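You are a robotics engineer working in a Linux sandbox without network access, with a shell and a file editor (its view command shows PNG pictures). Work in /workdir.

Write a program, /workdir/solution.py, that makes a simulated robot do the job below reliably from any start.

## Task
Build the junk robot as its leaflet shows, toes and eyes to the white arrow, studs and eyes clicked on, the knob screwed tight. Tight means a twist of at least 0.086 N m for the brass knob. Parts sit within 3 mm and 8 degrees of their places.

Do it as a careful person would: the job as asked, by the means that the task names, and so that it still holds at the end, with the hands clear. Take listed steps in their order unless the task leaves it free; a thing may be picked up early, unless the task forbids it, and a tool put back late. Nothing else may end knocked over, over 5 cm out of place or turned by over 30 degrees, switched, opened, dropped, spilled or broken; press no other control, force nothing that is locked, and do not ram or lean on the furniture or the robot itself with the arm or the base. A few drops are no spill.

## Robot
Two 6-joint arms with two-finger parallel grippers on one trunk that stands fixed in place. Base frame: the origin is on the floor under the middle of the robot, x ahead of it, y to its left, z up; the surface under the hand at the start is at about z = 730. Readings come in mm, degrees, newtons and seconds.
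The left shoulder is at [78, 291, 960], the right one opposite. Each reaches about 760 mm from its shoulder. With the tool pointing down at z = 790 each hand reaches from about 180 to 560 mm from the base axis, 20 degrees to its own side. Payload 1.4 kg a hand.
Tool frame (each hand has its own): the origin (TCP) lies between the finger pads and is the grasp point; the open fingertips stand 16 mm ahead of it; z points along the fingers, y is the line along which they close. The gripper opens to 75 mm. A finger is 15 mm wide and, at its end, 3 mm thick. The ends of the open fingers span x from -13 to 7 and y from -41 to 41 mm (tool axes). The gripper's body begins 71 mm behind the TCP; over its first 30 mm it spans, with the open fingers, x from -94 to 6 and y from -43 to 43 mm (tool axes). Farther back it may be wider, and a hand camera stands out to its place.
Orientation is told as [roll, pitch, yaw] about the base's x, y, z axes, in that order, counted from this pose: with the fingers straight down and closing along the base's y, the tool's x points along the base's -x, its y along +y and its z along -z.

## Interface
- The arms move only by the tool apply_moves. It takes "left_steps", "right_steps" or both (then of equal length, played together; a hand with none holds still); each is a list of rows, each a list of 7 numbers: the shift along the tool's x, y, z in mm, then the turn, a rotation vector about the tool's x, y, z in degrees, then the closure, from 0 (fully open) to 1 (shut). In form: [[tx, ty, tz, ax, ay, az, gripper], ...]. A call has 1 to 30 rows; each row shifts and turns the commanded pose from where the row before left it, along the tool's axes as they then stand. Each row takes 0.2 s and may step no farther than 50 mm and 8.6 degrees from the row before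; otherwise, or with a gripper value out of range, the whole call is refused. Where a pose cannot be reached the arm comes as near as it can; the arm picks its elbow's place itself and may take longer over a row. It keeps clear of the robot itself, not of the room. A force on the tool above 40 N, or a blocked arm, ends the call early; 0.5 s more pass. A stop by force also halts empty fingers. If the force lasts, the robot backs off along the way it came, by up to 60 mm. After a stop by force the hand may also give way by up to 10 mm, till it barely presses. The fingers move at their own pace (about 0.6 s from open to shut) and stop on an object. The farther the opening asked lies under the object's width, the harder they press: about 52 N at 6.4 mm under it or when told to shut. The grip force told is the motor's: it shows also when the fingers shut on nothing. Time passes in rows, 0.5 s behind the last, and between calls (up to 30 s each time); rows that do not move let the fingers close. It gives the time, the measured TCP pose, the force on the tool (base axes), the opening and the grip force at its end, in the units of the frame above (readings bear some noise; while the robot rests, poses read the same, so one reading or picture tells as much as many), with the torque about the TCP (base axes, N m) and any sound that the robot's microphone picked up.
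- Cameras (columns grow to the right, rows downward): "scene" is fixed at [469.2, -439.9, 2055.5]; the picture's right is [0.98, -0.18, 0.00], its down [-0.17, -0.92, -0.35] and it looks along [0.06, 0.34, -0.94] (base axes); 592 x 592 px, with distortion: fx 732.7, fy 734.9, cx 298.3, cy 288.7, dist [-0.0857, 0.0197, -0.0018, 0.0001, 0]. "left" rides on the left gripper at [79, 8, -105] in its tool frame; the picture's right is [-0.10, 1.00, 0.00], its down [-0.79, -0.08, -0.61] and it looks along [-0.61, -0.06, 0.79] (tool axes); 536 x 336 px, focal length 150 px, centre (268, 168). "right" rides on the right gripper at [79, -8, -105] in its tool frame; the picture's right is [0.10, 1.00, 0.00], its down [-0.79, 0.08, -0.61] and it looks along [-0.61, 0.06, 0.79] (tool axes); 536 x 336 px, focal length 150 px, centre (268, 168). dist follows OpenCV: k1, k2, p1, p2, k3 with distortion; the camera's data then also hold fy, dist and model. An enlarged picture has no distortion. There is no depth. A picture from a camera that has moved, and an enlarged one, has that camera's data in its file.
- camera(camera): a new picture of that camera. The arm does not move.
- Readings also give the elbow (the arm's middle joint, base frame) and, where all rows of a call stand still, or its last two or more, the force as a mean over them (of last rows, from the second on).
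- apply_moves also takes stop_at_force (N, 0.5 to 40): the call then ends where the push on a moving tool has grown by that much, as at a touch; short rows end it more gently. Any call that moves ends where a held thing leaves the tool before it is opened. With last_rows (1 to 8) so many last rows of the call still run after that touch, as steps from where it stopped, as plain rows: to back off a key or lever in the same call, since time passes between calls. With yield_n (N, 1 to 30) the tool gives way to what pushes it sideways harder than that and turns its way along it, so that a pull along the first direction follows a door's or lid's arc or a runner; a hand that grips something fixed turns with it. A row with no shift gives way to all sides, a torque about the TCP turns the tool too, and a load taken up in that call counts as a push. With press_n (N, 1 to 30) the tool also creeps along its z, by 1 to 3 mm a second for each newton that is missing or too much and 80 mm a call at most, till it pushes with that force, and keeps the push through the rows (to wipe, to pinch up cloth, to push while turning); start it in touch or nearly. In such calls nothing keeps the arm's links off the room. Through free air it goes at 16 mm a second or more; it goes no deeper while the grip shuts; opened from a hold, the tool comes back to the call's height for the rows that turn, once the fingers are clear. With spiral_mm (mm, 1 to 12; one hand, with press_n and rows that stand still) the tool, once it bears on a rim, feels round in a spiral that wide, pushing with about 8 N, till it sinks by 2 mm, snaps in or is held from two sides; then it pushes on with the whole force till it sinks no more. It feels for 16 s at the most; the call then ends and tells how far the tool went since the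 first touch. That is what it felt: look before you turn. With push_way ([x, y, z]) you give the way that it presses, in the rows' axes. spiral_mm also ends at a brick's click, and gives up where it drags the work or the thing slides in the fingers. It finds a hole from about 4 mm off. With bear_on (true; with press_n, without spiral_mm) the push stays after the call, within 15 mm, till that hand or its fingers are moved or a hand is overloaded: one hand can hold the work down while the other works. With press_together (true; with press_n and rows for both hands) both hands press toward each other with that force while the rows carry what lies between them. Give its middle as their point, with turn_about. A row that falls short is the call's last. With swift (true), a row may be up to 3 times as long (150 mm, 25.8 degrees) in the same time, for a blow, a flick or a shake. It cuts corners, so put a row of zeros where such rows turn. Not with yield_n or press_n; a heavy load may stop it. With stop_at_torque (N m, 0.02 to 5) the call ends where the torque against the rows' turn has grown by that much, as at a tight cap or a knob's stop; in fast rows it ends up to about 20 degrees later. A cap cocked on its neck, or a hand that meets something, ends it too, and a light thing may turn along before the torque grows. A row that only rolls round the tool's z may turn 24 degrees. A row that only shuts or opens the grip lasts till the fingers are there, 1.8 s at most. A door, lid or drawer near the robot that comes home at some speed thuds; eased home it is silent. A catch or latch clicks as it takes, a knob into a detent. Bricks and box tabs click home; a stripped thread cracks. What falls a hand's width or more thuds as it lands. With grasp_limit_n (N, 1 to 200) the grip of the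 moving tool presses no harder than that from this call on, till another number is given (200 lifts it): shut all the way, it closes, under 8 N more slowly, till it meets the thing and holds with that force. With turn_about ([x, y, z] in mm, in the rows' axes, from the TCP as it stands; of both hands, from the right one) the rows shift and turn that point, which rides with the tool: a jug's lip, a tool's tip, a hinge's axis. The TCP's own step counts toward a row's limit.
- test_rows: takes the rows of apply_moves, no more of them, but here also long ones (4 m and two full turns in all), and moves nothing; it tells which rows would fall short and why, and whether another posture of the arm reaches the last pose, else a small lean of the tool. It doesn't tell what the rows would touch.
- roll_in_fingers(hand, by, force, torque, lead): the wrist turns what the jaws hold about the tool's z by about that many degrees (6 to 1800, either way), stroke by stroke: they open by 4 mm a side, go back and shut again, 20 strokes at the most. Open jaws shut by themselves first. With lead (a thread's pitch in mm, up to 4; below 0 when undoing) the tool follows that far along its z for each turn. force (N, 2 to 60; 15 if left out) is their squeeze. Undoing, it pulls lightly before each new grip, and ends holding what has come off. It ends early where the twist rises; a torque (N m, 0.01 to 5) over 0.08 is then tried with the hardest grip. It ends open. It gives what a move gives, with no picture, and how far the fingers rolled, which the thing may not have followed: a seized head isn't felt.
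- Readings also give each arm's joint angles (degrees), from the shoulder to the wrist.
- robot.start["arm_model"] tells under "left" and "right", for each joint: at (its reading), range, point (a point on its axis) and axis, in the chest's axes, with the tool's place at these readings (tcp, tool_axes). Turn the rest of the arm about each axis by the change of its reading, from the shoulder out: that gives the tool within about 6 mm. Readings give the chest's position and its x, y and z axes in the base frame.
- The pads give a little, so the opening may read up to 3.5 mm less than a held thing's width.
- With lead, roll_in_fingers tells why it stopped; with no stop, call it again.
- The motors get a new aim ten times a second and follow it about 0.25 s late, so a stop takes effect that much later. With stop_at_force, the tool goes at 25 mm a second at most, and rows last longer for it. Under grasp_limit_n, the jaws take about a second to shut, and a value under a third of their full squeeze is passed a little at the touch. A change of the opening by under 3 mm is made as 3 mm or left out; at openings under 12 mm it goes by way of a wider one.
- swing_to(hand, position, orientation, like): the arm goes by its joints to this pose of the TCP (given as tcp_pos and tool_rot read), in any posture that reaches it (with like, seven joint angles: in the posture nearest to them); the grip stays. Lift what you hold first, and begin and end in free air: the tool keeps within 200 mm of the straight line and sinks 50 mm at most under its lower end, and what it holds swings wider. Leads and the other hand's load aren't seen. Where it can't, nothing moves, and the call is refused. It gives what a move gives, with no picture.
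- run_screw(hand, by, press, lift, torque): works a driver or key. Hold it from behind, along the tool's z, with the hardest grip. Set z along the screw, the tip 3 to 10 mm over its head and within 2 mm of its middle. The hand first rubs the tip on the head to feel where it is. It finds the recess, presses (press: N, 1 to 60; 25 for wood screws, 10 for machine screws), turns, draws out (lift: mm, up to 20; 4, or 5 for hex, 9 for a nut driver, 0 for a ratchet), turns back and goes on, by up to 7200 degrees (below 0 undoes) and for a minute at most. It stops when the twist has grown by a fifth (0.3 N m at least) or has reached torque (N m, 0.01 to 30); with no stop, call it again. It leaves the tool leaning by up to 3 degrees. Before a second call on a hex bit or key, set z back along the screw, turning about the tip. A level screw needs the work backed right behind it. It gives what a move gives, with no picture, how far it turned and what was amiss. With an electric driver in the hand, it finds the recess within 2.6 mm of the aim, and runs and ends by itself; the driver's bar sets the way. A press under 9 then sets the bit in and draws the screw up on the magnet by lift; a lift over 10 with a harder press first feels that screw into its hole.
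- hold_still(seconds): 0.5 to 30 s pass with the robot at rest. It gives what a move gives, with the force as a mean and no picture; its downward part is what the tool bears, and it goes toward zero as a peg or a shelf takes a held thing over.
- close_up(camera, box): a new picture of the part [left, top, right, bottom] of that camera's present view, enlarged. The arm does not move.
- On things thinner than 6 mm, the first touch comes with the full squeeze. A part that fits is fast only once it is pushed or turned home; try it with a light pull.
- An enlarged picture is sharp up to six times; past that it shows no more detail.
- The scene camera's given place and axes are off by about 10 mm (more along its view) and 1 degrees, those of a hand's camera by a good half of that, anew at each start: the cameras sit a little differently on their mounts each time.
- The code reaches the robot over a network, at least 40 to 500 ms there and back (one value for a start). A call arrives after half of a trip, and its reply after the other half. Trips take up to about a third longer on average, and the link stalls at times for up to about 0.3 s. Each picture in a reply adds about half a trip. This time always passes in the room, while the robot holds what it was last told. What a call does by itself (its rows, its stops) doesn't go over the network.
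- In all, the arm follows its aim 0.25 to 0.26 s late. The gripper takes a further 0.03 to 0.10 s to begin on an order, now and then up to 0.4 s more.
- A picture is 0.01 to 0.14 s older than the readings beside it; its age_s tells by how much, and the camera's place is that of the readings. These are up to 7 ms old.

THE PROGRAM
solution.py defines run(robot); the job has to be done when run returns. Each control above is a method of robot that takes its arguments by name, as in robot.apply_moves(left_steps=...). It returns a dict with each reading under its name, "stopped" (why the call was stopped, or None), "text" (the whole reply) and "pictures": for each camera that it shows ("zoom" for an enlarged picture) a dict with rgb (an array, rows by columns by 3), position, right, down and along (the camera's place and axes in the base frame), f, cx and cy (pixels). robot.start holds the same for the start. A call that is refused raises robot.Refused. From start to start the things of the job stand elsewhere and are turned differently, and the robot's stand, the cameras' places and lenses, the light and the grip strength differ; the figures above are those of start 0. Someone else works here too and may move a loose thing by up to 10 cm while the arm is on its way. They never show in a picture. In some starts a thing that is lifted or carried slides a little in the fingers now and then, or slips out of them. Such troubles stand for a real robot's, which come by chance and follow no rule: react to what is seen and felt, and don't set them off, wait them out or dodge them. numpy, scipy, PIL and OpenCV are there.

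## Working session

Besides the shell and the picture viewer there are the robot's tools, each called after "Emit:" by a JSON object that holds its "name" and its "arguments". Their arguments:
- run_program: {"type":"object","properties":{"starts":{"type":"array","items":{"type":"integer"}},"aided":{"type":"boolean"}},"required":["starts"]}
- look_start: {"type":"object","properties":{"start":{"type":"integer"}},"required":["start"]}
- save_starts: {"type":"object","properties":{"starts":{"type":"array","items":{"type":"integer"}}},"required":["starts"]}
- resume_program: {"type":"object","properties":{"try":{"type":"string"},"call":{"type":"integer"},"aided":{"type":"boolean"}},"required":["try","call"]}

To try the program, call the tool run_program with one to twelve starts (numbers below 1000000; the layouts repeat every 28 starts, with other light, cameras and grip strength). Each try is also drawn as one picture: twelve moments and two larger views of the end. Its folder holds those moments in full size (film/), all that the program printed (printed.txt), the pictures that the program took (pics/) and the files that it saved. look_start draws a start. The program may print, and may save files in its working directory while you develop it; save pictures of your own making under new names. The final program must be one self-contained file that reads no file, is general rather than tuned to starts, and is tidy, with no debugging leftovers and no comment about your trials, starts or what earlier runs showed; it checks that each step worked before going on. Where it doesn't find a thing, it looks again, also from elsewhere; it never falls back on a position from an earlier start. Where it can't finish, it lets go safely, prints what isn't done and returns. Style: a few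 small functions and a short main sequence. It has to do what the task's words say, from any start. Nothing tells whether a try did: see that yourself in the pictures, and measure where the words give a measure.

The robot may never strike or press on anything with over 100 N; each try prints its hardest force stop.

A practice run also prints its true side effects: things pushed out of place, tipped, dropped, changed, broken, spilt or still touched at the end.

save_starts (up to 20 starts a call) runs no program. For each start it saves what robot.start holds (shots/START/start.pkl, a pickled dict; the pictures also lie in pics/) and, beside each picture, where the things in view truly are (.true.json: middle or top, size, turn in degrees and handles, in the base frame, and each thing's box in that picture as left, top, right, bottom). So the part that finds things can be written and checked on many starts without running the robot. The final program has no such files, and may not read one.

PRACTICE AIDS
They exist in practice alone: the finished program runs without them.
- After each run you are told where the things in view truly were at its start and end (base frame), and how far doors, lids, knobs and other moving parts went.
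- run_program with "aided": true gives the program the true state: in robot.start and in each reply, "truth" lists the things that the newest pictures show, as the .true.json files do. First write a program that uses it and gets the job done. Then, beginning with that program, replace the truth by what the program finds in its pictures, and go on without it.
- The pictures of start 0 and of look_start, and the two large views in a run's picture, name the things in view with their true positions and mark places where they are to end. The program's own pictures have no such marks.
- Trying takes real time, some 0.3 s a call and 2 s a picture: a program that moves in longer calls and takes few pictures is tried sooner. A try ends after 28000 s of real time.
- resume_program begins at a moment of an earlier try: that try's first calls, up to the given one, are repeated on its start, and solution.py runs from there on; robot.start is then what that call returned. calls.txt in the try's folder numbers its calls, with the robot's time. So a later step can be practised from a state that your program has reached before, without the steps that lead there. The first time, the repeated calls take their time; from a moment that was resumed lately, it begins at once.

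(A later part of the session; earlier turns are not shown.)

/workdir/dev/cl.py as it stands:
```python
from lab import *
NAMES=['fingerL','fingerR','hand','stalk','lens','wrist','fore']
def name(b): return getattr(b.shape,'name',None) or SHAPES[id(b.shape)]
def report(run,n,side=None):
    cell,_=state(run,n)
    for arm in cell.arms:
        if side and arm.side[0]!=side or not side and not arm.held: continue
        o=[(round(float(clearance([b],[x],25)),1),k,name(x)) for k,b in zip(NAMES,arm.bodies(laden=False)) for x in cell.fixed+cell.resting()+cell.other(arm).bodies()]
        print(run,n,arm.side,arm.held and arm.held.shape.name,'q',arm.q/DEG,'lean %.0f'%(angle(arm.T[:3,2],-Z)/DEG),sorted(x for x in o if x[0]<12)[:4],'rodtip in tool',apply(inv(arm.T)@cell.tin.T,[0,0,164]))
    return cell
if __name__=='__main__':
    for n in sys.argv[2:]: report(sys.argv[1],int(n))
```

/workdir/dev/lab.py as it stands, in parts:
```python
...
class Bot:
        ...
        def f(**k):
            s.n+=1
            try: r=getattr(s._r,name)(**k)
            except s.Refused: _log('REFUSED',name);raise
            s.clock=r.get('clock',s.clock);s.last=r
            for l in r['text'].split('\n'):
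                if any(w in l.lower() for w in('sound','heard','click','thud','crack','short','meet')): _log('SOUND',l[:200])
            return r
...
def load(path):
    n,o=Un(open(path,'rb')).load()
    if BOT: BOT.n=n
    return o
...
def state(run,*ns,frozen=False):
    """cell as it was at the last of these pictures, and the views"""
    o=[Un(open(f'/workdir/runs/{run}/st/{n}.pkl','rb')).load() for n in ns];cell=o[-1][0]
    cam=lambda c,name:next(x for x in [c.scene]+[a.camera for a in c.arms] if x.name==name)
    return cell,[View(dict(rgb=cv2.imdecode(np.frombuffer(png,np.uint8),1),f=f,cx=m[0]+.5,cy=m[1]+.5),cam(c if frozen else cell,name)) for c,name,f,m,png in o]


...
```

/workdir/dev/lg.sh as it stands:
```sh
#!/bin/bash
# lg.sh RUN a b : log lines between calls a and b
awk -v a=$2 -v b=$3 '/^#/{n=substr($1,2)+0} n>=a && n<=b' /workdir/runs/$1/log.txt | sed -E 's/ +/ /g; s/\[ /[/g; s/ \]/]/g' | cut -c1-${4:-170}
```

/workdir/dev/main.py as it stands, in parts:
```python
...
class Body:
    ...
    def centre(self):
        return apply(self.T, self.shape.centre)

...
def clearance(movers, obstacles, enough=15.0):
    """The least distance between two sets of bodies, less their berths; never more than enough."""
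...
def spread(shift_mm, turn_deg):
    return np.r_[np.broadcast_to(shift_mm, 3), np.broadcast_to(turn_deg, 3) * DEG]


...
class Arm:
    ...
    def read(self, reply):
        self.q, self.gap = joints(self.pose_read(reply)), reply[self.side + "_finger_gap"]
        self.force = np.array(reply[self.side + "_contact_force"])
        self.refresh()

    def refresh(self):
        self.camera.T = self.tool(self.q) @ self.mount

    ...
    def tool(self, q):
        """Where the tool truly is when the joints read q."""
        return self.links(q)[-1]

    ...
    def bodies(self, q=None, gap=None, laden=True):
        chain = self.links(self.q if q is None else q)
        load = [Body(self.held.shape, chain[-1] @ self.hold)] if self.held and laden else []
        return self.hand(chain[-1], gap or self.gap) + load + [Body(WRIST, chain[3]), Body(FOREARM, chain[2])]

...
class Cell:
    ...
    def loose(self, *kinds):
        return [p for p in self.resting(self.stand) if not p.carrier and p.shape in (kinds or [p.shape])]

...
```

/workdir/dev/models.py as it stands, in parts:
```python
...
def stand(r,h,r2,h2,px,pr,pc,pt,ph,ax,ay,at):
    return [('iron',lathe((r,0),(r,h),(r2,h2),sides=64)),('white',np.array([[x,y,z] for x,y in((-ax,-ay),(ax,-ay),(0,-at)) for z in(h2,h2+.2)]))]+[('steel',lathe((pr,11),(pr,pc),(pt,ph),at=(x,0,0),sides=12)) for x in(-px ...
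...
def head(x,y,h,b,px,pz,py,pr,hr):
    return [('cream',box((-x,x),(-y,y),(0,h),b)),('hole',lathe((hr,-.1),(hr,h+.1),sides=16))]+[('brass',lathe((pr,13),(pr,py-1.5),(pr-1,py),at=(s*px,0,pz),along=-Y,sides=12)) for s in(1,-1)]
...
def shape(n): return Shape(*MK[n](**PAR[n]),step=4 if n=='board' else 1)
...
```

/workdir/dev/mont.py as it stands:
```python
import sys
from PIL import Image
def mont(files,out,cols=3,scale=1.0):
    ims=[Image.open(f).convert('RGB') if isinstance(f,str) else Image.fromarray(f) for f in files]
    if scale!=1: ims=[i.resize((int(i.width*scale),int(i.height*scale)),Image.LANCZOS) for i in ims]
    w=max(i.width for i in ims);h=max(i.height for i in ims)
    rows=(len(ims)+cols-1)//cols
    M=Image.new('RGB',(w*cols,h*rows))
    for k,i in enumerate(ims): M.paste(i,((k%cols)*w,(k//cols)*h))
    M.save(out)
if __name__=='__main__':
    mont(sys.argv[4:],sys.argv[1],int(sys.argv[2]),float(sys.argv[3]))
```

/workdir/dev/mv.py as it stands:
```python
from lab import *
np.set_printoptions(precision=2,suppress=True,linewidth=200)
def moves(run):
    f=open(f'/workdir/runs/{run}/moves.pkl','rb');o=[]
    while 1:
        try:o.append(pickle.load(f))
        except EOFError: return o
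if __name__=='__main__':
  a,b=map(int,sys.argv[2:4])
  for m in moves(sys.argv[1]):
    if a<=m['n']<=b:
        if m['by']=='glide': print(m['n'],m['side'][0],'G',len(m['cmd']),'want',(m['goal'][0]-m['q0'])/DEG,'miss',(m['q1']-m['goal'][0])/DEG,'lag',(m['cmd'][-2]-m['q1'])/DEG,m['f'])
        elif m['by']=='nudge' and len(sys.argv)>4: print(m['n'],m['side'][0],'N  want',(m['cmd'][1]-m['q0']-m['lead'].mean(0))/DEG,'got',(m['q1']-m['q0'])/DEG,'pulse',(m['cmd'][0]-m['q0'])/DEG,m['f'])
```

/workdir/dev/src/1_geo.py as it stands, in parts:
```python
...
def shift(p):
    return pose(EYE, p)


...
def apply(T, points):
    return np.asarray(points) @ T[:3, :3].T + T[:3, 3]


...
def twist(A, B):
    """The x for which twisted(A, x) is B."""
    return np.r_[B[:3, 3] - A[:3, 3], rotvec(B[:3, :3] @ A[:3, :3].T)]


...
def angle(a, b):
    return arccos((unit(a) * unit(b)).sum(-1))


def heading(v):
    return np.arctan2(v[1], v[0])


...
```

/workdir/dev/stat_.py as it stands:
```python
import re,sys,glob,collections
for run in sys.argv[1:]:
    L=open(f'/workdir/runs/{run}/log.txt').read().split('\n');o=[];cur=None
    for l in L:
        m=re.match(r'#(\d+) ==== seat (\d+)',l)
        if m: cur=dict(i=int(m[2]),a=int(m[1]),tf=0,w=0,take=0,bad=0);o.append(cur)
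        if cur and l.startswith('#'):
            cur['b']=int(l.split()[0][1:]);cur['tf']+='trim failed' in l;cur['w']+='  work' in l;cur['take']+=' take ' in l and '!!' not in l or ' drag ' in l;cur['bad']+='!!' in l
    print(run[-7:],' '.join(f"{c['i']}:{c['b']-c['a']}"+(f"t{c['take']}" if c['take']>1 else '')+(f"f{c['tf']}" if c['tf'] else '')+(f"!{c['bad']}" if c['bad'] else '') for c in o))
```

```bash
cd /workdir/dev; cat > /tmp/a.py <<'E'
import sys;sys.path.insert(0,'/workdir/dev')
from mv import *
from cl import *
import re
for s in (0,2,3,5,9):
    run=f'029_start{s}';snaps={int(x) for x in re.findall(r'#(\d+) SOUND heard: snap',open(f'/workdir/runs/{run}/log.txt').read())}
    sts=np.array(sorted(int(f[:-4]) for f in os.listdir(f'/workdir/runs/{run}/st')))
    for m in moves(run):
        if m['by']=='push' and m['n']<1000:
            cell,_=state(run,sts[sts<m['n']][-1]);arm=cell.arms[m['side']=='right'];arm.q=m['q0'];arm.gap=14;arm.refresh()
            o=min((round(float(clearance([b],[x],25)),1),k) for k,b in zip(NAMES,arm.bodies(laden=False)) for x in [cell.tin])
            print(s,m['n'],m['side'][0],len(m['cmd']),'SNAP' if m['n'] in snaps else '    ','q',m['q0'].round(2)//DEG,'dq',((m['q1']-m['q0'])/DEG).round(1),'dp',twist(arm.tool(m['q0']),arm.tool(m['q1']))[:3].round(1),'z',apply(inv(cell.tin.T),arm.T[:3,3])[2].round(1),'lean %.0f'%(angle(arm.T[:3,2],-Z)/DEG),o)
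E
python3 /tmp/a.py | sed -E 's/ +/ /g; s/\[ /[/g; s/ \]/]/g'; ./lg.sh 029_start5 735 800
```

```text
0 635 l 20 SNAP q [-29. 47. -36. 57. -3. -2.] dq [-0. 0.1 0.3 -0. -0.2 0.2] dp [-1.1 0. -2.] z 89.7 lean 20 (-0.5, 'fingerR')
0 706 r 20 q [31. 40. -16. 21. 6. -7.] dq [-0.3 0.4 0.5 -1. 0.6 1.2] dp [1. 0.5 -4.4] z 92.8 lean 44 (4.7, 'fingerL')
0 707 r 25 SNAP q [31. 40. -15. 20. 7. -6.] dq [-0.2 0.1 0.4 -0.9 0.6 0.7] dp [0.4 0.8 -2.] z 88.4 lean 44 (3.9, 'fingerL')
2 741 l 20 q [-25. 24. -0. 50. -2. 2.] dq [-0. 0. 0. -0.1 -0. 0.1] dp [-0.1 -0.3 -0.3] z 93.1 lean 14 (0.1, 'fingerR')
2 742 l 25 q [-25. 24. -0. 50. -2. 2.] dq [-0.1 0.1 -0.1 0. 0. -0.] dp [0. -1.1 -0.2] z 92.8 lean 14 (0.4, 'fingerR')
2 860 r 20 q [51. 33. 2. 2. -6. 5.] dq [0.1 0.3 0.1 -0.3 0. 0.1] dp [-0.7 1.2 -1.9] z 84.2 lean 52 (1.2, 'fingerR')
2 861 r 25 q [52. 33. 2. 1. -6. 5.] dq [0. 0.2 -0. -0.4 0.1 -0.] dp [0.5 1.1 -0.8] z 82.3 lean 52 (-0.7, 'fingerR')
2 899 r 20 SNAP q [55. 32. 10. -11. -21. 14.] dq [0.1 0.6 0. -1.1 -0.2 0.] dp [0.6 2.5 -2.1] z 83.5 lean 59 (1.3, 'fingerL')
3 638 l 20 q [-18. 40. -26. 65. -6. 13.] dq [0. 0.2 -0. 0.1 0.1 0.4] dp [0.1 0.8 -1.2] z 93.8 lean 14 (0.8, 'fingerR')
3 639 l 25 q [-18. 41. -26. 65. -5. 14.] dq [0.1 0.3 -0.4 0.2 -0.1 0.4] dp [0.8 -0. -0.] z 92.6 lean 14 (0.2, 'fingerR')
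3 763 r 20 q [48. 42. -7. -5. -4. -1.] dq [0. 0.6 -0. -1.5 0.2 -0.] dp [2. 3. -1.4] z 83.2 lean 59 (1.0, 'fingerR')
3 764 r 25 q [48. 42. -7. -6. -4. -1.] dq [0. 0.1 0.2 -0.6 -0.1 -0.] dp [0.2 0.7 -0.8] z 81.9 lean 60 (-0.1, 'fingerR')
3 785 r 20 q [48. 42. -7. -5. -2. -3.] dq [0. 0.5 0.7 -2.6 0.2 -0.1] dp [2. 3. -1.7] z 82.6 lean 59 (0.5, 'fingerL')
3 786 r 25 q [48. 42. -7. -7. -2. -3.] dq [0. 0.1 0.6 -1.5 0.1 0.] dp [0.4 1.4 -0.8] z 81.0 lean 61 (-0.8, 'fingerR')
3 819 l 20 q [-10. 38. -18. 72. -11. -101.] dq [-0. 0.3 -0.2 0.3 -0.3 -0.] dp [-0.6 -0.8 -0.6] z 89.7 lean 9 (2.9, 'fingerL')
3 820 l 25 q [-10. 39. -18. 72. -11. -101.] dq [0.2 0. 0.1 0. -0.3 -0.] dp [0. 1. -0.2] z 89.0 lean 9 (2.2, 'fingerL')
3 840 r 20 SNAP q [50. 43. -9. -2. -12. 4.] dq [0.1 0.5 0.1 -1.3 -0. -0.1] dp [1.4 2.4 -1.8] z 82.9 lean 59 (0.7, 'fingerL')
3 896 l 20 SNAP q [-33. 52. -38. 77. 18. 105.] dq [-0. 0.6 -0.4 -0.2 0.6 0.1] dp [1.8 0.3 -2.5] z 91.0 lean 19 (3.6, 'fingerL')
5 759 l 20 q [-29. 25. -2. 52. 4. -23.] dq [-0. -0. 0.1 -0.1 0.1 0.1] dp [0.2 0. -0.3] z 91.7 lean 15 (4.2, 'fingerL')
5 760 l 25 q [-30. 25. -1. 52. 4. -22.] dq [0.1 0. 0. -0. 0. -0.] dp [0.2 0.3 -0.2] z 91.4 lean 15 (4.0, 'hand')
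5 792 r 20 q [46. 27. 12. -2. 6. -5.] dq [-0.1 0.1 0.2 -0.4 0.1 -0.1] dp [0.3 -0. -1.1] z 85.1 lean 53 (1.6, 'fingerL')
5 793 r 25 q [46. 27. 12. -2. 6. -6.] dq [-0. 0.1 0.2 -0.6 0.1 -0.1] dp [0.4 0.4 -0.5] z 84.0 lean 53 (0.5, 'fingerL')
5 811 r 20 q [46. 25. 21. -16. 6. -4.] dq [-0. 0.2 0.4 -1.1 0.2 -0.1] dp [0.3 0.8 -1.2] z 83.6 lean 60 (1.2, 'fingerL')
5 812 r 25 q [46. 25. 21. -17. 7. -4.] dq [-0. 0.1 0.6 -1.4 0.1 -0.1] dp [0.4 0.5 -0.5] z 82.4 lean 60 (0.0, 'fingerR')
5 829 r 20 q [46. 27. 12. -2. 6. -5.] dq [0.1 0.1 0.5 -1.2 0.2 -0.1] dp [-0.4 1.8 -1.] z 85.5 lean 53 (2.0, 'fingerL')
5 830 r 25 q [46. 27. 12. -3. 6. -5.] dq [0. -0. 0.6 -1.1 0.1 -0.] dp [-0.1 0.4 -0.9] z 84.5 lean 53 (1.1, 'fingerL')
5 847 r 20 SNAP q [50. 26. 13. -2. -8. 6.] dq [0.1 0.1 0.3 -0.9 -0.1 -0.] dp [0.2 0.9 -1.1] z 84.8 lean 53 (1.4, 'fingerL')
9 649 l 20 q [-26. 20. 5. 43. 1. 1.] dq [0. -0. 0.1 -0.3 -0.1 -0.1] dp [0.4 -0.4 -0.3] z 90.5 lean 17 (0.1, 'fingerR')
9 650 l 25 q [-26. 20. 5. 42. 1. 1.] dq [-0.1 -0.2 0.3 -0.4 0.1 -0.] dp [-0.3 -0.5 -0.4] z 90.3 lean 17 (-0.1, 'fingerR')
9 673 r 20 q [52. 29. 13. -17. -5. 7.] dq [-0. 0.4 -0.1 -0.4 0.2 0.] dp [0.3 1.3 -1.4] z 84.7 lean 60 (2.5, 'fingerR')
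9 674 r 25 SNAP q [52. 29. 12. -17. -5. 7.] dq [0.1 0.4 0.1 -1. -0. -0.3] dp [0.6 2. -1.4] z 83.3 lean 60 (1.1, 'fingerR')
#735 hold 1 0.64 [-0.18 -0.07 0.44 -0.28 1.43 0.12]
#735 mounting 0.07 0.0
#739 hold 1 0.62 [-0.03 0.06 0.08 -0.48 0.18 0.05]
#743 work [0.68 0.7] [0.43 -3.16 16.89] [-0.65 -1.19 -0.] [-0.3 0.8 0.3]
#747 trim 4 [-0.36 0.25 -1.07]
#749 work [0.6 0.67] [2.58 -2.1 17.2] [-0.5 -1.84 -0.] [-0.6 0.6 -0.8]
#753 trim 4 [-0.08 0.13 -0.96]
#755 work [0.69 0.68] [2.08 -1.44 17.25] [-0.44 -1.79 -0.] [0.9 -0.4 -0.7]
#755 trim 0 [0.23 0.42 -0.72]
#758 work [0.66 0.71] [-0.08 -0.25 -4.02] [0.91 0.42 0.] [0.1 0. 0.7]
#768 seat 0.69 [-0.11 0.31 1.22] [-0.68 -0.21 59.56]
#773 sees 0.72 0.9 [0.01 -0.01 0.12 0. 0.01 -0.]
#775 sees 0.71 0.9 [0.01 -0.01 -0.01 0.01 0. 0.]
#790 trim failed [-0.37 -1.25 -0.38]
#791 gap 13.7 15 [0.5 0.1 0.4]
```

```bash
cd /workdir
grep -H " seat 0\.[0-3]" runs/029_start*/log.txt | sed -E 's/runs.029_start//; s/.log.txt//; s/ +/ /g' | cut -c1-60 | tr '\n' ';'; cd runs; python3 /workdir/dev/mont.py /tmp/m.png 2 0.8 029_start1/ov/1161_seat.jpg 029_start8/ov/1891_seat.jpg 029_start2/ov/2354_seat.jpg 029_start9/ov/5067_seat.jpg
```

```text
0:#393 seat 0.37 [-0.25 0.02 -0.09] [ 0.2 -0.08 74.24];0:#801 seat 0.37 [-0.13 -0.47 3.35] [ 0.11 -1.69 0.24];0:#843 seat 0.34 [-0.39 -0.58 0.56] [ 0.58 -2.15 -0.36];0:#906 seat 0.37 [-0.14 -0.64 0.49] [0.49 0.92 0.92];0:#1675 seat 0.29 [ 0.09 -0.02 0.35] [ 0.1 0.31 -0.79];0:#1681 seat 0.37 [ 0.07 -0.9 0.25] [ 0.41 1.49 -1.65];0:#1687 seat 0.39 [-0.34 -0.04 0.73] [-0.74 0.24 0.27];1:#1161 seat 0.31 [-0.41 -0.22 0.7 ] [ 1.14 -0.25 56.39];1:#1165 seat 0.31 [-0.4 -0.19 0.74] [ 1.36 -0.29 55.92];1:#2904 seat 0.39 [ 0.64 -0.44 0.91] [ 0.16 -0.75 0.38];1:#3457 seat 0.27 [-1.42 -0.13 2.68] [ 0.71 -2.61 43.15];1:#3463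 seat 0.37 [-1.22 -0.4 3.53] [-1.43 -2.24 39.75];2:#1181 seat 0.39 [-0.62 0.21 0.41] [ 0.18 -2.36 0.1 ];2:#1685 seat 0.02 [ 0.08 -0.01 -1.04] [0.05 0.21 0.65];2:#1690 seat 0.04 [ 0.19 -0.03 -2.31] [ 0.6 -0.39 1. ];2:#2348 seat 0.07 [ 0.01 -0.22 -1.15] [ 0.51 0.29 -53.07];2:#2354 seat 0.11 [-0.15 -0.16 1.35] [ 0.4 0.18 -41.95];3:#2123 seat 0.34 [-0.11 -0.27 0.39] [-0.14 0.3 0.62];4:#971 seat 0.01 [-0.03 -0.12 -1.48] [ 1.1 0.19 -165.1 ];4:#977 seat 0.02 [-0.05 0.13 2.04] [ 0.75 -1.03 -163.79];4:#1043 seat 0.0 [-0.09 0.07 3.26] [ -0.57 0.47 166.9 ];4:#1048 seat 0.01 [-0.03 0. 5.41] [ 0.03 -0.38 165.76];4:#1382 seat 0.35 [ 0.37 -0.46 0.61] [-0.87 -0.09 -0.07];4:#1674 seat 0.04 [0.16 0.11 5.2 ] [ 1.33 -0.1 1.25];4:#1679 seat 0.05 [-0.6 0.19 9.81] [ 1.36 -0.72 -0.87];4:#1782 seat 0.38 [-0.01 -0.15 0.78] [0.13 0.66 1.36];5:#4356 seat 0.23 [0.82 0.62 1.48] [ -1.33 -0.03 -73. ];5:#4723 seat 0.37 [-0.18 1.05 1.75] [ 0.2 -0.67 -92.32];5:#5077 seat 0.14 [ 0.03 -0.03 -1.07] [ -0.94 -0.68 -92.32];5:#5082 seat 0.34 [-0.31 1.19 1.31] [ -2.25 -2.41 -92.34];5:#5274 seat 0.39 [-0.09 1.73 1.16] [ -1.8 -2.3 -92.5];5:#5489 seat 0.31 [-0.02 0.12 1.4 ] [ -0.37 -0.02 -93.31];5:#5494 seat 0.33 [-0.02 0.44 1.65] [ 0.57 -0.12 -91.39];8:#1891 seat 0.21 [ 0. -0.09 -1.13] [-0.22 0.19 82.12];8:#1895 seat 0.26 [ 0.2 0.29 -2.14] [-0.12 0.14 81.65];8:#3852 seat 0.2 [-0.16 -0.99 1.3 ] [ -0.24 2.03 -150.13];8:#3858 seat 0.34 [ 0.47 -0.18 4.15] [ -3.14 0.91 -148.34];8:#3883 seat 0.17 [ 1.17 -0.31 1.51] [ -1.08 0.53 -148.7 ];8:#3916 seat 0.18 [ 0.24 -0.46 0.68] [ -0.4 1.79 -146.5 ];8:#3947 seat 0.14 [-0.4 -0.71 3.17] [ -0.39 0.55 -146.38];8:#3952 seat 0.39 [ 0.52 -0.64 3.9 ] [ -3.05 1.92 -146.8 ];8:#4661 seat 0.39 [ 0.34 -0.41 1.54] [ 0.59 -0.2 148.35];9:#3313 seat 0.14 [-0.27 -0.51 3.72] [-1.03 -0.12 -4.31];9:#3348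 seat 0.38 [-0.36 -0.84 3.11] [-0.19 -0.46 -0.18];9:#3369 seat 0.26 [-0.35 -0.57 1.28] [ 0.74 -1.1 0.27];9:#5060 seat 0.05 [-0.05 -0.07 0.64] [ 1.53 0.56 -3.89];9:#5067 seat 0.09 [-0.04 -0.14 9.11] [-0.1 0.56 -4.13];
```

View /tmp/m.png

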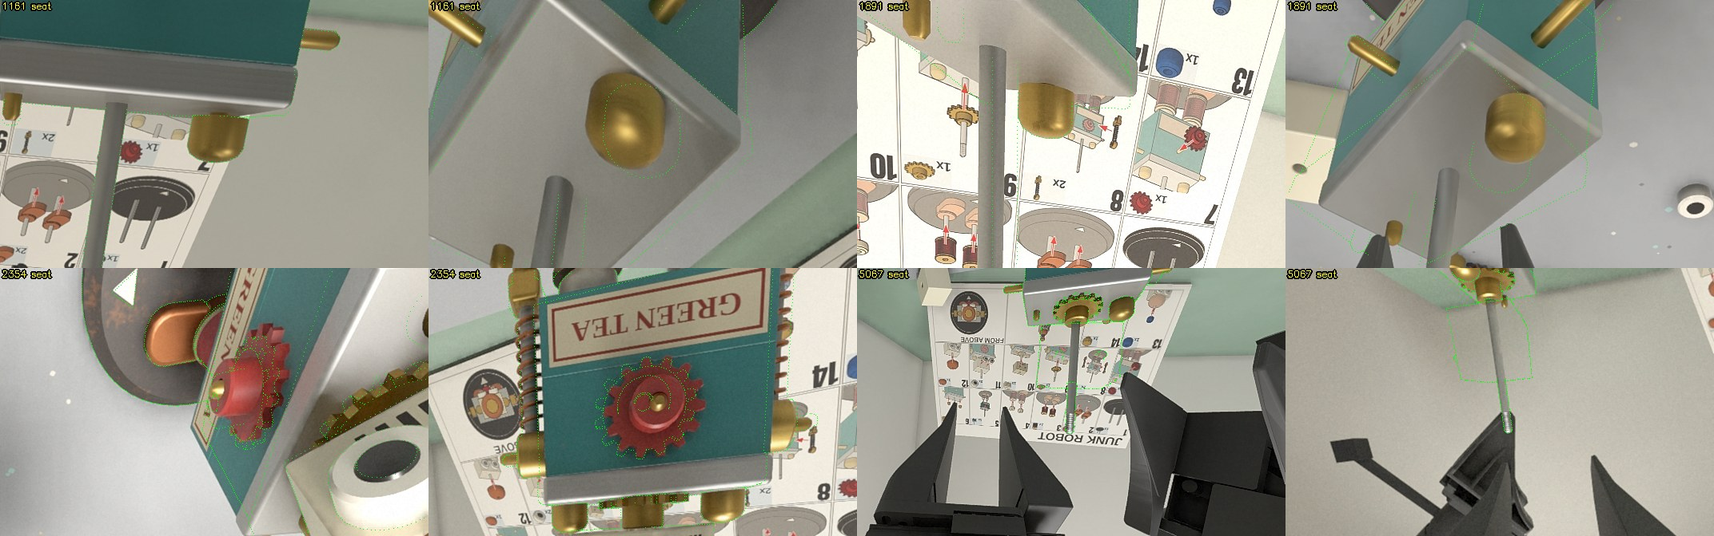

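```bash
cd /workdir/dev; cat > drift.py <<'E'
from lab import *
for run in sys.argv[1:]:
    ns=sorted(int(f[2:-4]) for f in os.listdir(f'/workdir/runs/{run}') if f.startswith('ck'));print(run)
    for k,n in list(enumerate(ns))[7:]:
        cell,seats=load(f'/workdir/runs/{run}/ck{n}.pkl');x=twist(shift(Z*74),cell.tin.local)/spread(1,1)
        s=f"{k-1}:#{n} {cell.stand.T[:2,3].round(1)} {heading(cell.stand.T[:,0])/DEG:.1f} tin {x.round(1)}"+(f" head {heading(cell.head.local[:,0])/DEG:.0f}" if cell.head.carrier else '')
        if k<21: print(' ',' '.join(s.split()))
E
python3 drift.py 029_start0 029_start2 029_start8
```

```text
029_start0
  6:#599 [518.3 30.3] -45.7 tin [-0. 0.2 0.1 -0.2 -0.1 0.2]
  7:#637 [518.3 30.3] -45.7 tin [ 0. -0.5 0.4 -1.4 -0.1 0.1]
  8:#709 [518.3 30.3] -45.7 tin [-0.4 -0.1 0.3 -0.1 -0. 0. ]
  9:#751 [518.3 30.3] -45.7 tin [ 0.2 0.5 -0.3 -0. -0.2 -0.2]
  10:#843 [518.3 30.3] -45.7 tin [-0.1 0.6 0. -0.1 -0.1 0.7]
  11:#906 [521. 34.7] -73.6 tin [ 0.1 -0.2 0.1 -0.4 -0.3 0.1]
  12:#1067 [513.7 33.7] -45.1 tin [-0.1 -0.1 0.2 -0.1 -0. 1.2]
  13:#1141 [513.7 33.7] -45.1 tin [ 0. -0. 0.2 -0.2 0.8 -0.3] head -3
  14:#1194 [514.2 34.4] -48.0 tin [ 0. -0. 0.2 -0.2 0.8 -0.3] head -1
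  15:#1276 [514.2 34.4] -48.0 tin [ 0. -0. 0.2 -0.2 0.8 -0.3] head 9
  16:#1338 [514.2 34.4] -48.0 tin [ 0.1 0. 0.3 0.2 0.3 -0.1] head 9
  17:#1429 [514.2 34.4] -48.0 tin [-0. -0.7 0.3 -0.2 0.1 -0.1] head 9
  18:#1663 [514.2 34.4] -48.0 tin [-0.3 -1. 0.4 -0.9 0.9 -1.6] head 9
  19:#1669 [514.2 34.4] -48.0 tin [-0.3 -1. 0.4 -0.9 0.9 -1.6] head 9
029_start2
  6:#658 [429.1 102.9] -46.0 tin [-0.1 -0.3 -0.1 0.2 -0.3 0. ]
  7:#901 [429.1 102.9] -46.0 tin [-0.1 -1.6 0.2 -2.5 -0. -0.1]
  8:#1013 [429.1 102.9] -46.0 tin [-0.2 -0.7 0.1 -0.3 -0. -0.1]
  9:#1060 [429.1 102.9] -46.0 tin [ 0.3 0.1 -0.3 -0. -0. 0.1]
  10:#1181 [428.4 101.6] -27.7 tin [ 0.2 -0.1 -0.3 -0.7 -0.1 0.7]
  11:#1454 [429.7 97.8] -60.1 tin [-0.2 0.5 0.1 -0.5 -0.4 3.6]
  12:#1505 [429.7 97.8] -60.1 tin [-0.2 0.5 0.2 -0.3 -0.2 2.5]
  13:#1558 [429.7 97.8] -60.1 tin [-0.3 0.7 0.1 0.3 0.2 2.6] head 1
  14:#1615 [429.7 97.8] -60.1 tin [-0.3 0.7 0.1 0.3 0.2 2.6] head -3
  15:#2054 [429.7 97.6] -58.4 tin [-0.3 0.7 0.1 0.3 0.2 2.6] head -57
  16:#2119 [429.7 97.6] -58.4 tin [-0. 0.7 -0. 0.6 -0.4 3.9] head -57
  17:#2164 [429.7 97.6] -58.4 tin [-0.3 0.7 0.1 0.8 0.1 4.2] head -57
  18:#2342 [429.7 97.6] -58.4 tin [-0.3 0.8 -0. 1. 0.3 4.9] head -57
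029_start8
  6:#710 [465.5 114.6] -45.9 tin [-0.3 -0.4 0.3 0.2 -0.2 -0.2]
  7:#2477 [452.1 94.5] -90.3 tin [ 2. 1.6 0.2 -0.1 -0.2 -4.6]
  8:#3056 [435.7 60. ] -87.6 tin [ 5.6 1.7 0.5 0.1 -0.1 -1.4]
  9:#3145 [428.6 64.2] -122.6 tin [ 2.8 0.7 0.2 -0.6 1.3 -0.7]
  10:#3498 [422.7 65.4] -104.4 tin [ 1. 0.2 -0.4 -0.1 0.2 -0.2]
  11:#3608 [429.8 64.6] -129.9 tin [-0. 0.1 -0.4 -0.1 0.2 -0.1]
  12:#3656 [429.8 64.6] -129.9 tin [-0. -0. -0.3 -0.3 -0. 0.7]
  13:#3710 [429.8 64.6] -129.9 tin [-0.2 -0.1 -0.1 0.4 0.2 1. ] head -1
  14:#3784 [429.8 64.6] -129.9 tin [-0.2 -0.1 -0.1 0.4 0.2 1. ] head 13
  15:#3963 [429.8 64.6] -129.9 tin [-0.2 -0.1 -0.1 0.4 0.2 1. ] head 12
  16:#4012 [429.8 64.6] -129.9 tin [ 0. -0. -0.1 1. -0.2 3.7] head 12
  17:#4051 [429.8 64.6] -129.9 tin [ 0. -0.6 -0. 0. 0. 3.8] head 12
```

```bash
cd /workdir/dev
./lg.sh 029_start2 1636 1668 120; cd ../runs/029_start2/ov; ls | awk -F_ '$1>=1645 && $1<=1680' | tr '\n' ' '
```

```text
#1638 hold 1 0.57 [-0.48 -0.23 0.35 0.56 -1.64 -0.32]
#1642 work [0.49 0.64] [-4.14 -5.58 12.2] [-1.02 1.83 -1.65] [0.4 0.1 -1.1]
#1645 work [0.5 0.62] [6.82 -1.4 10.8] [-0.07 0.12 0.33] [0.7 0.3 -1.1]
#1647 trim 2 [1.22 1.22 0.21]
#1649 work [0.54 0.61] [5.68 -0.05 10.34] [0.17 -0.31 0.78] [-0.1 0.6 -1.4]
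#1650 trim 1 [0.26 -0.04 0.48]
#1652 work [0.53 0.59] [5.7 -0.15 9.72] [0.16 -0.3 1.] [0.1 -0.6 -0.6]
#1652 trim 0 [1.27 1.54 0.26]
#1655 work [0.43 0.4] [0.22 -0.58 -2.87] [0.11 -0.34 7.] [0.9 0.4 -0.9]
#1658 work [0.44 0.4] [1.08 0.46 -2.24] [0.76 -1.73 4.34] [-0.4 0.1 0.7]
#1661 work [0.48 0.21] [3.35 6.04 -2.43] [0.4 -0.49 12.02] [-3.9 0.9 2.4]
#1664 work [0.43 0.11] [-1.69 10.58 -11.04] [0.23 -1.2 5.34] [-7.6 2.6 4.7]
#1665 SOUND heard: thud
#1666 SOUND heard: thud
1645_work.jpg 1649_work.jpg 1652_work.jpg 1655_work.jpg 1658_work.jpg 1661_work.jpg 1664_work.jpg 1670_hand.jpg 1671_see.jpg 1673_see.jpg 
```

```bash
cd /workdir/runs/029_start2/ov; python3 /workdir/dev/mont.py /tmp/m.png 2 0.8 1652_work.jpg 1655_work.jpg 1658_work.jpg 1661_work.jpg; cd /workdir; for s in 0 1 2 3 4 5 8; do awk -v s=$s '/==== seat 1[45]/{p=1;printf "\ns%s/%s: ",s,$4;c=0} /==== seat 16/{p=0} p && c<9 && (/  work/ || /!!/ || /pinch/ || /mounting/){ gsub(/[][]/," "); if($2=="work"){ if($7<4){c++;printf "%s(%s,%s,%s s%s) ",$1,$5,$6,$7,$4} else last=$5","$6 } else if($2=="mounting") printf "M%s ",$3; else if($2=="pinch") {c++;printf "P%s[from %s] ",$5,last} else {c++;printf "!%s %s %s %s ",$6,$7,$8,$9}}' runs/029_start$s/log.txt; done
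```

```text
s0/14: M0.5 #1177(0.05,-0.31,-1.86 s0.65) #1180(-0.18,-0.17,-5.32 s0.66) P45.5[from 3.58,0.38] 
s0/15: M0.55 #1256(-1.01,0.28,-2.39 s0.66) #1259(0.21,-0.71,-5.21 s0.49) P45.6[from 2.83,0.16] 
s1/14: !left arm falls short !eye has slipped  M0.86 #3421(-0.36,-0.17,-1.48 s0.64) #3424(-0.1,-0.74,-1.53 s0.66) #3427(0.93,-0.61,-2.81 s0.61) #3430(1.43,0.72,-4.55 s0.4) !spice tin does not P45.4[from 3.13,0.07] 
s1/15: !eye does not lie !left arm falls short !way to take the !way to take the !way to take the !eye is not between !eye does not lie !eye does not lie !    
s2/14: M0.69 #1597(-0.2,-0.02,-1.12 s0.57) #1600(-0.42,-0.14,-5.18 s0.62) P45.3[from 6.29,-0.11] 
s2/15: M0.89 #1655(0.22,-0.58,-2.87 s0.4) #1658(1.08,0.46,-2.24 s0.4) #1661(3.35,6.04,-2.43 s0.21) #1664(-1.69,10.58,-11.04 s0.11) P42.0[from 5.7,-0.15] !eye is not on !eye is in sight !eye is in sight !eye is in sight 
s3/14: M0.74 #1748(-0.11,-0.08,-2.37 s0.63) #1751(-0.03,-1.35,-3.02 s0.65) #1754(-0.08,0.03,-5.85 s0.53) P45.1[from 7.08,-0.08] 
s3/15: M0.67 #1811(-0.48,0.01,-4.01 s0.67) #1814(0.04,-0.39,-5.66 s0.65) P45.1[from 6.28,0.24] 
s4/14: Minf !eye cannot be seated Minf !eye cannot be seated !in row 2 (right Minf !eye cannot be seated M1.98 #2099(0.84,1.12,-4.63 s0.59) P45.1[from -2.22,0.41] 
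s4/15: !in row 28 (left !left arm falls short !left arm falls short !left arm falls short !left arm falls short !left arm falls short !left arm falls short !left arm falls short !    
s5/14: M0.74 #2273(-0.94,-0.75,-1.99 s0.61) #2276(0.03,-1.26,-5.13 s0.62) P45.6[from 4.92,0.51] 
s5/15: !way to take the !way to take the !way to take the !way to take the !way to take the !way to take the !way to take the !way to take the !    
s8/14: M0.35 #3768(1.14,-0.01,-4.87 s0.36) P45.5[from -0.7,0.25] 
s8/15: M0.55 #3819(0.66,-0.4,-1.18 s0.5) #3822(0.43,-0.9,-1.52 s0.5) #3825(-0.5,-0.01,-5.29 s0.46) !spice tin does not !spice tin does not !spice tin does not !spice tin does not P45.8[from -3.81,0.37] 
```

View /tmp/m.png

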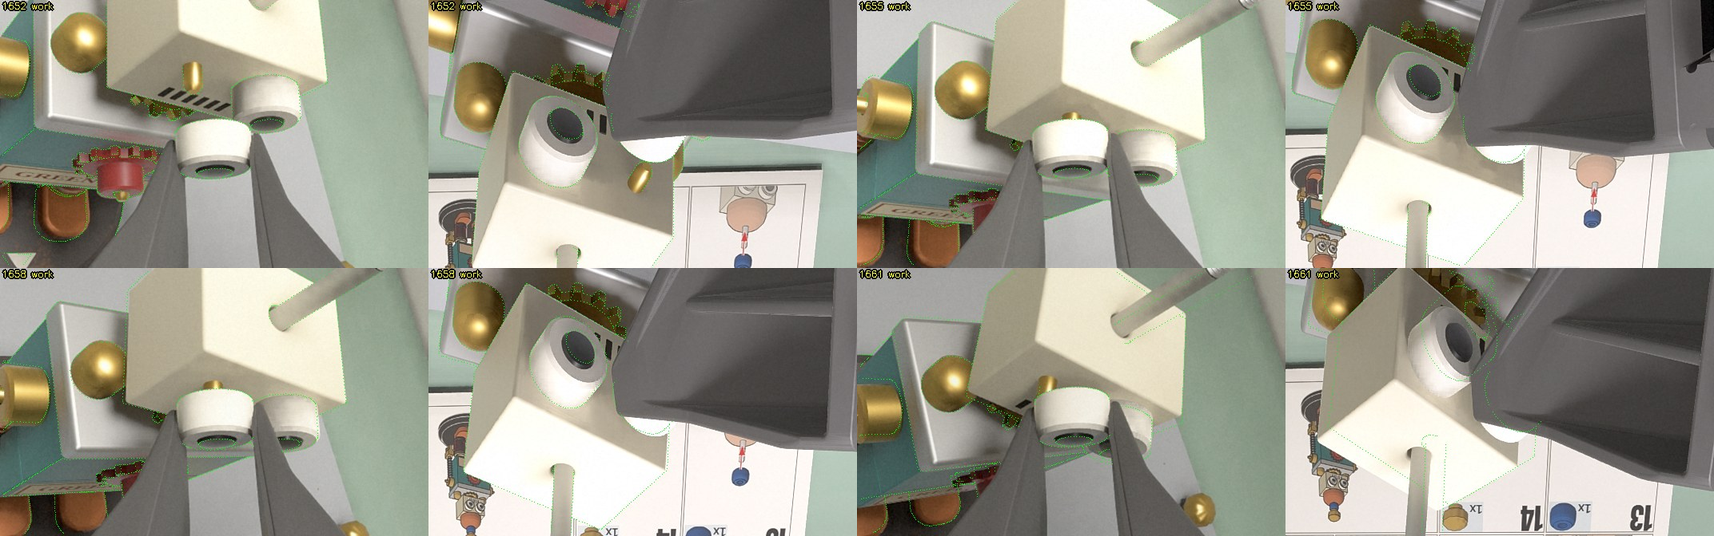

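```bash
cd /workdir/dev
for a in "5 868 1040" "5 2280 2515" "1 3463 3830" "9 3280 3660"; do set -- $a; echo "-- s$1"; ./lg.sh 029_start$1 $2 $3 95 | grep -E "plan|take|drag|examined|!!|laid|== seat| seat " | grep -v "plan 9" | head -16; done; python3 - <<'E'
from lab import *
for run,n in (('029_start5',871),('029_start5',2290),('029_start1',3470),('029_start9',3380)):
    k=max(int(f[2:-4]) for f in os.listdir(f'/workdir/runs/{run}') if f.startswith('ck') and int(f[2:-4])<=n)
    cell,seats=load(f'/workdir/runs/{run}/ck{k}.pkl')
    print(run,k,cell.stand.T[:2,3],round(heading(cell.stand.T[:,0])/DEG),[(p.shape.name[-4:],p.centre.round(),round(angle(p.T[:3,2],Z)/DEG)) for p in cell.loose(STUD,EYEBALL,LIMB)])
E
```

```text
-- s5
#871 examined spring arm 0.51 [542.28 -154.2 748.7] [-2.27 -0.2 3.01]
#871 ==== seat 8 shoulder stud
#871 take eye right lean 0.0 [419.81 -108.93 747.45]
#886 laid [-2. -3.11 -1.22 -0.58 0.63 -0.07] [0.7 0.8 -1.]
#889 take eye left lean 0.0 [398.99 -26.17 747.45]
#916 laid [2.59 -0.15 0.38 -0.19 -0.27 -0.36] [1.1 -1.3 -1.4]
#919 take collar cog right lean 30.0 [564.9 -14.83 748.1]
#935 laid [0.33 1.12 1.02 0.2 0.27 0.29] [-0.8 -0.3 1.5]
#938 take collar cog right lean 7.5 [416.29 -97.11 748.1]
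#952 laid [-0.19 -2.2 0.27 -0.45 0.03 0.21] [-0.1 0.7 0.6]
#955 take collar cog right lean 7.5 [492.29 -72.26 748.1]
#979 laid [-0.82 -3. 0.7 -0.59 0.74 0.06] [-0.6 -0.6 1.9]
#982 take collar cog right lean 7.5 [414.49 -103.67 748.1]
#995 laid [-0.99 0. 0.01 -0.02 -0.01 0.22] [0.4 0. 1.4]
#998 take collar cog right lean 15.0 [472.75 -50.76 748.1]
#1012 laid [-0.8 0.19 0.6 -0. 0.36 -0.14] [-1.8 0.3 1.7]
-- s5
#2291 ==== seat 15 eye
#2291 take eye left lean -180.0 [372.83 325.66 747.45]
#2320 laid [2.46 -4.15 3.24 -1.05 -0.56 0.13] [1.5 -2.4 -1.]
#2323 take eye left lean -180.0 [371.6 -54.71 747.45]
#2353 laid [0.47 0.21 -1.22 -0.11 -0.04 0.08] [-0.1 0.6 -0.7]
#2356 take eye left lean -180.0 [363.64 244.23 747.45]
#2373 laid [0.67 -1.08 2.7 -0.13 -0.46 -0.15] [-1.2 0. -0.7]
#2376 take eye right lean -180.0 [340.2 -0.97 747.45]
#2395 laid [-2.08 0.19 0.92 0.23 -0.19 0.07] [-2.5 -1.3 0.6]
#2398 take eye right lean -180.0 [391.68 -61.4 747.45]
#2413 laid [-4.17 -1.87 -2.32 -0.24 0.59 0.08] [0.9 0.3 0.1]
#2416 take eye right lean -180.0 [445.93 -138.33 747.45]
#2443 laid [0.88 0.93 -1.04 0.06 -0.19 -0.27] [1.3 1.8 0.8]
#2446 take eye left lean -180.0 [370.7 -18.5 747.45]
#2478 laid [0.8 0.53 -0.8 0.09 -0.14 -0.24] [-0.9 -0.4 -0.9]
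#2481 take eye left lean -180.0 [363.65 318.19 747.45]
-- s1
#3463 seat 0.37 [-1.22 -0.4 3.53] [-1.43 -2.24 39.75]
#3475 ==== seat 15 eye
#3475 take eye right lean -180.0 [449.92 -224.02 735.45]
#3492 laid [0.31 -1.87 -1.89 -0.32 -0.01 -0.02] [0.5 0.8 0.1]
#3495 take eye left lean -180.0 [366.55 -57.9 747.45]
#3514 laid [-2.55 -0.23 -1.89 -0.24 0.15 0.35] [-1.4 0.1 0.8]
#3517 take eye left lean -180.0 [394.21 310.12 747.45]
#3533 laid [-0.72 -1.28 1.09 0.06 -0.16 -0.04] [-1.7 1. -0.3]
#3536 take eye left lean -180.0 [359.77 -28.01 747.45]
#3564 laid [1.4 -2.54 0.64 -0.17 -0.53 -0.32] [-0.6 -0.1 0.8]
#3567 take eye left lean -180.0 [318.93 84.07 747.45]
#3597 laid [1.6 -1.13 -0.48 -0.05 -0.15 -0.1] [1.5 -0.3 -0.5]
#3600 take eye left lean -180.0 [417.11 290.34 747.45]
#3630 laid [0.71 -2.12 9.57 -0.31 0.11 -0.25] [0.9 -0.5 5.8]
#3633 !! Trying again: the eye does not lie as expected
#3652 examined eye 0.52 [319.71 41.8 751.34] [-5.92 -0.29 3.89]
-- s9
#3313 seat 0.14 [-0.27 -0.51 3.72] [-1.03 -0.12 -4.31]
#3318 seat 0.45 [0.07 -0.73 11.23] [-0.56 1.42 -0.52]
#3348 seat 0.38 [-0.36 -0.84 3.11] [-0.19 -0.46 -0.18]
#3369 seat 0.26 [-0.35 -0.57 1.28] [0.74 -1.1 0.27]
#3375 seat 0.41 [-0.26 -0.63 1.09] [-0.15 -0.71 -0.15]
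#3375 ==== seat 11 spring arm
#3394 examined spring arm 0.51 [351.44 100.21 751.71] [-0.33 -0.03 1.01]
#3394 drag spring arm left [381.41 80.32 776.64] [-29.12 32.98 0.] [-40.07 38.03 11.01 29.48 0.
#3424 examined spring arm 0.54 [345.19 111.3 752.2] [0.22 0.56 1.5]
#3424 drag spring arm left [373.05 87.84 777.01] [-30.28 33.01 0.] [-39.75 37.96 11.09 32.26 0.
#3456 examined spring arm 0.49 [338.6 121.93 751.81] [-0.46 0.21 1.11]
#3456 drag spring arm left [369.03 102.06 776.62] [-16.64 15.63 0.] [-39.15 35.26 15.83 29.41 1
#3487 examined spring arm 0.51 [338.77 122.39 752.25] [-0.3 0.66 1.55]
#3487 drag spring arm right [365.94 101.48 777.69] [-17.25 12.48 0.] [55.56 43.53 0.63 17.61 0.
#3519 examined spring arm 0.52 [327.38 127.34 750.12] [0.46 0.2 -0.58]
#3519 drag spring arm left [351.05 100.74 775.08] [-16.04 12.48 0.] [-39.3 31.1 23.49 23.04 -0.
029_start5 871 [431.97 101.73] -4 [('stud', array([ 479., -214.,  736.]), 0), (' arm', array([658.,  39., 748.]), 180), (' arm', array([ 542., -154.,  749.]), 49), ('eye', array([310.,  -0., 747.]), 180), ('eye', array([ 420., -109.,  747.]), 0)]
029_start5 2240 [444.01 114.41] -57 [('stud', array([ 479., -214.,  736.]), 0), ('eye', array([373., 326., 747.]), 180), ('eye', array([353., 276., 747.]), 0)]
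029_start1 3314 [484.89  80.35] -61 [('stud', array([343.,  83., 755.]), 74), (' arm', array([334.,  43., 772.]), 155), ('eye', array([ 558., -147.,  747.]), 0), ('eye', array([ 450., -224.,  735.]), 180)]
029_start9 3375 [474.25 142.69] -77 [('stud', array([361., 346., 748.]), 0), ('eye', array([336.,  63., 747.]), 0), ('eye', array([387., -13., 747.]), 0)]
```

```bash
cd /workdir/dev; ./lg.sh 029_start2 1181 1260 110 | grep -v "tried"; ./lg.sh 029_start3 1113 1200 110 | grep -v tried; cd ../runs; ls 029_start2/ov | awk -F_ '$1>=1200 && $1<=1235' | tr '\n' ' ';  ls 029_start3/ov | awk -F_ '$1>=1113 && $1<=1160' | tr '\n' ' '
```

```text
#1181 seat 0.39 [-0.62 0.21 0.41] [0.18 -2.36 0.1]
#1181 == ckpt clock 2224 cpu 220 real 2857
#1181 ==== seat 11 spring arm
#1181 best turn 1.09 -30.0
#1181 turn stand left -30.0 -30.0
#1188 sees 0.73 0.62 [0.37 -0.94 -0. 0. -0. -1.93]
#1190 sees 0.76 0.67 [0.32 0.27 0. -0. 0. -0.4]
#1192 trim 1 [-0.43 0.88 -0.47]
#1193 gap 45.3 45.8 [0.6 0.4 0.6]
#1196 sees 0.68 0.67 [0.33 0.32 -0. 0. -0. -0.23]
#1197 plan 4.44
#1197 take spring arm right lean -142.5 [596.72 3.38 748.1]
#1202 sees 0.51 0.82 [-0.06 -1.14 0. 0. -0. -1.02]
#1204 sees 0.5 0.77 [0.05 0.1 -0. 0. -0. -0.15]
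#1209 trim 4 [0.38 -0.22 -0.58]
#1210 gap 4.5 9.2 [1.1 0.6 -0.4]
#1210 !! Trying again: the spring arm is not between the fingers
#1227 best turn 0.56 0.0
#1227 plan 4.36
#1227 take spring arm right lean -142.5 [596.23 2.83 748.1]
#1232 sees 0.51 0.84 [-0.02 -0.91 0. 0. -0. 0.24]
#1234 sees 0.3 0.71 [0.04 -0.26 0. 0. -0. 0.13]
#1234 !! Trying again: the spring arm does not lie as expected
#1255 examined spring arm 0.53 [596.42 1.6 748.43] [0.11 -0.22 0.33]
#1255 best turn 0.53 0.0
#1255 plan 4.35
#1255 take spring arm right lean -142.5 [596.42 1.6 748.1]
#1259 sees 0.51 0.81 [0.05 -0.23 0. 0. -0. -0.99]
#1113 seat 0.42 [0.21 -0.5 0.4] [0.01 -0.51 0.99]
#1113 == ckpt clock 1813 cpu 203 real 2522
#1113 ==== seat 11 spring arm
#1113 best turn 1.17 -40.0
#1113 turn stand left -40.0 -40.0
#1119 sees 0.71 0.46 [-0.18 0.11 0. 0. 0. -0.08]
#1121 sees 0.76 0.63 [-0.02 0.11 -0. -0. -0. 0.1]
#1122 trim 0 [-0.08 -0.16 -0.3]
#1123 gap 45.5 45.8 [-3.8 1.8 1.8]
#1126 sees 0.65 0.61 [-0.49 -0.67 0. 0. -0. -1.07]
#1127 !! Trying again: no spring arm is in sight
#1142 turned iron stand [2.5 3.95] [-2.01 -1.1 0. -0. -0. 0.3]
#1142 found spring arm 0.48 [751. 8.64 744.68] 10.73 False
#1145 gone spring arm [751. 8.64 744.68]
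#1150 examined spring arm 0.27 [751.52 6.19 742.12] [0.52 -2.45 -2.57]
#1187 best turn 0.61 0.0
#1187 !! Trying again: no spring arm is in sight
1201_hand.jpg 1202_see.jpg 1204_see.jpg 1231_hand.jpg 1232_see.jpg 1234_see.jpg 1113_seat.jpg 1118_hand.jpg 1119_see.jpg 1121_see.jpg 1126_see.jpg 1145_hand.jpg 1149_hand.jpg 1150_exam.jpg 1153_hand.jpg 1156_hand.jpg 1159_hand.jpg 
```

```bash
cd /workdir
cd runs; python3 /workdir/dev/mont.py /tmp/m.png 2 0.75 029_start3/ov/1150_exam.jpg 029_start9/ov/3394_exam.jpg 029_start5/ov/0871_exam.jpg 029_start2/ov/1234_see.jpg
```

```text
(no output)
```

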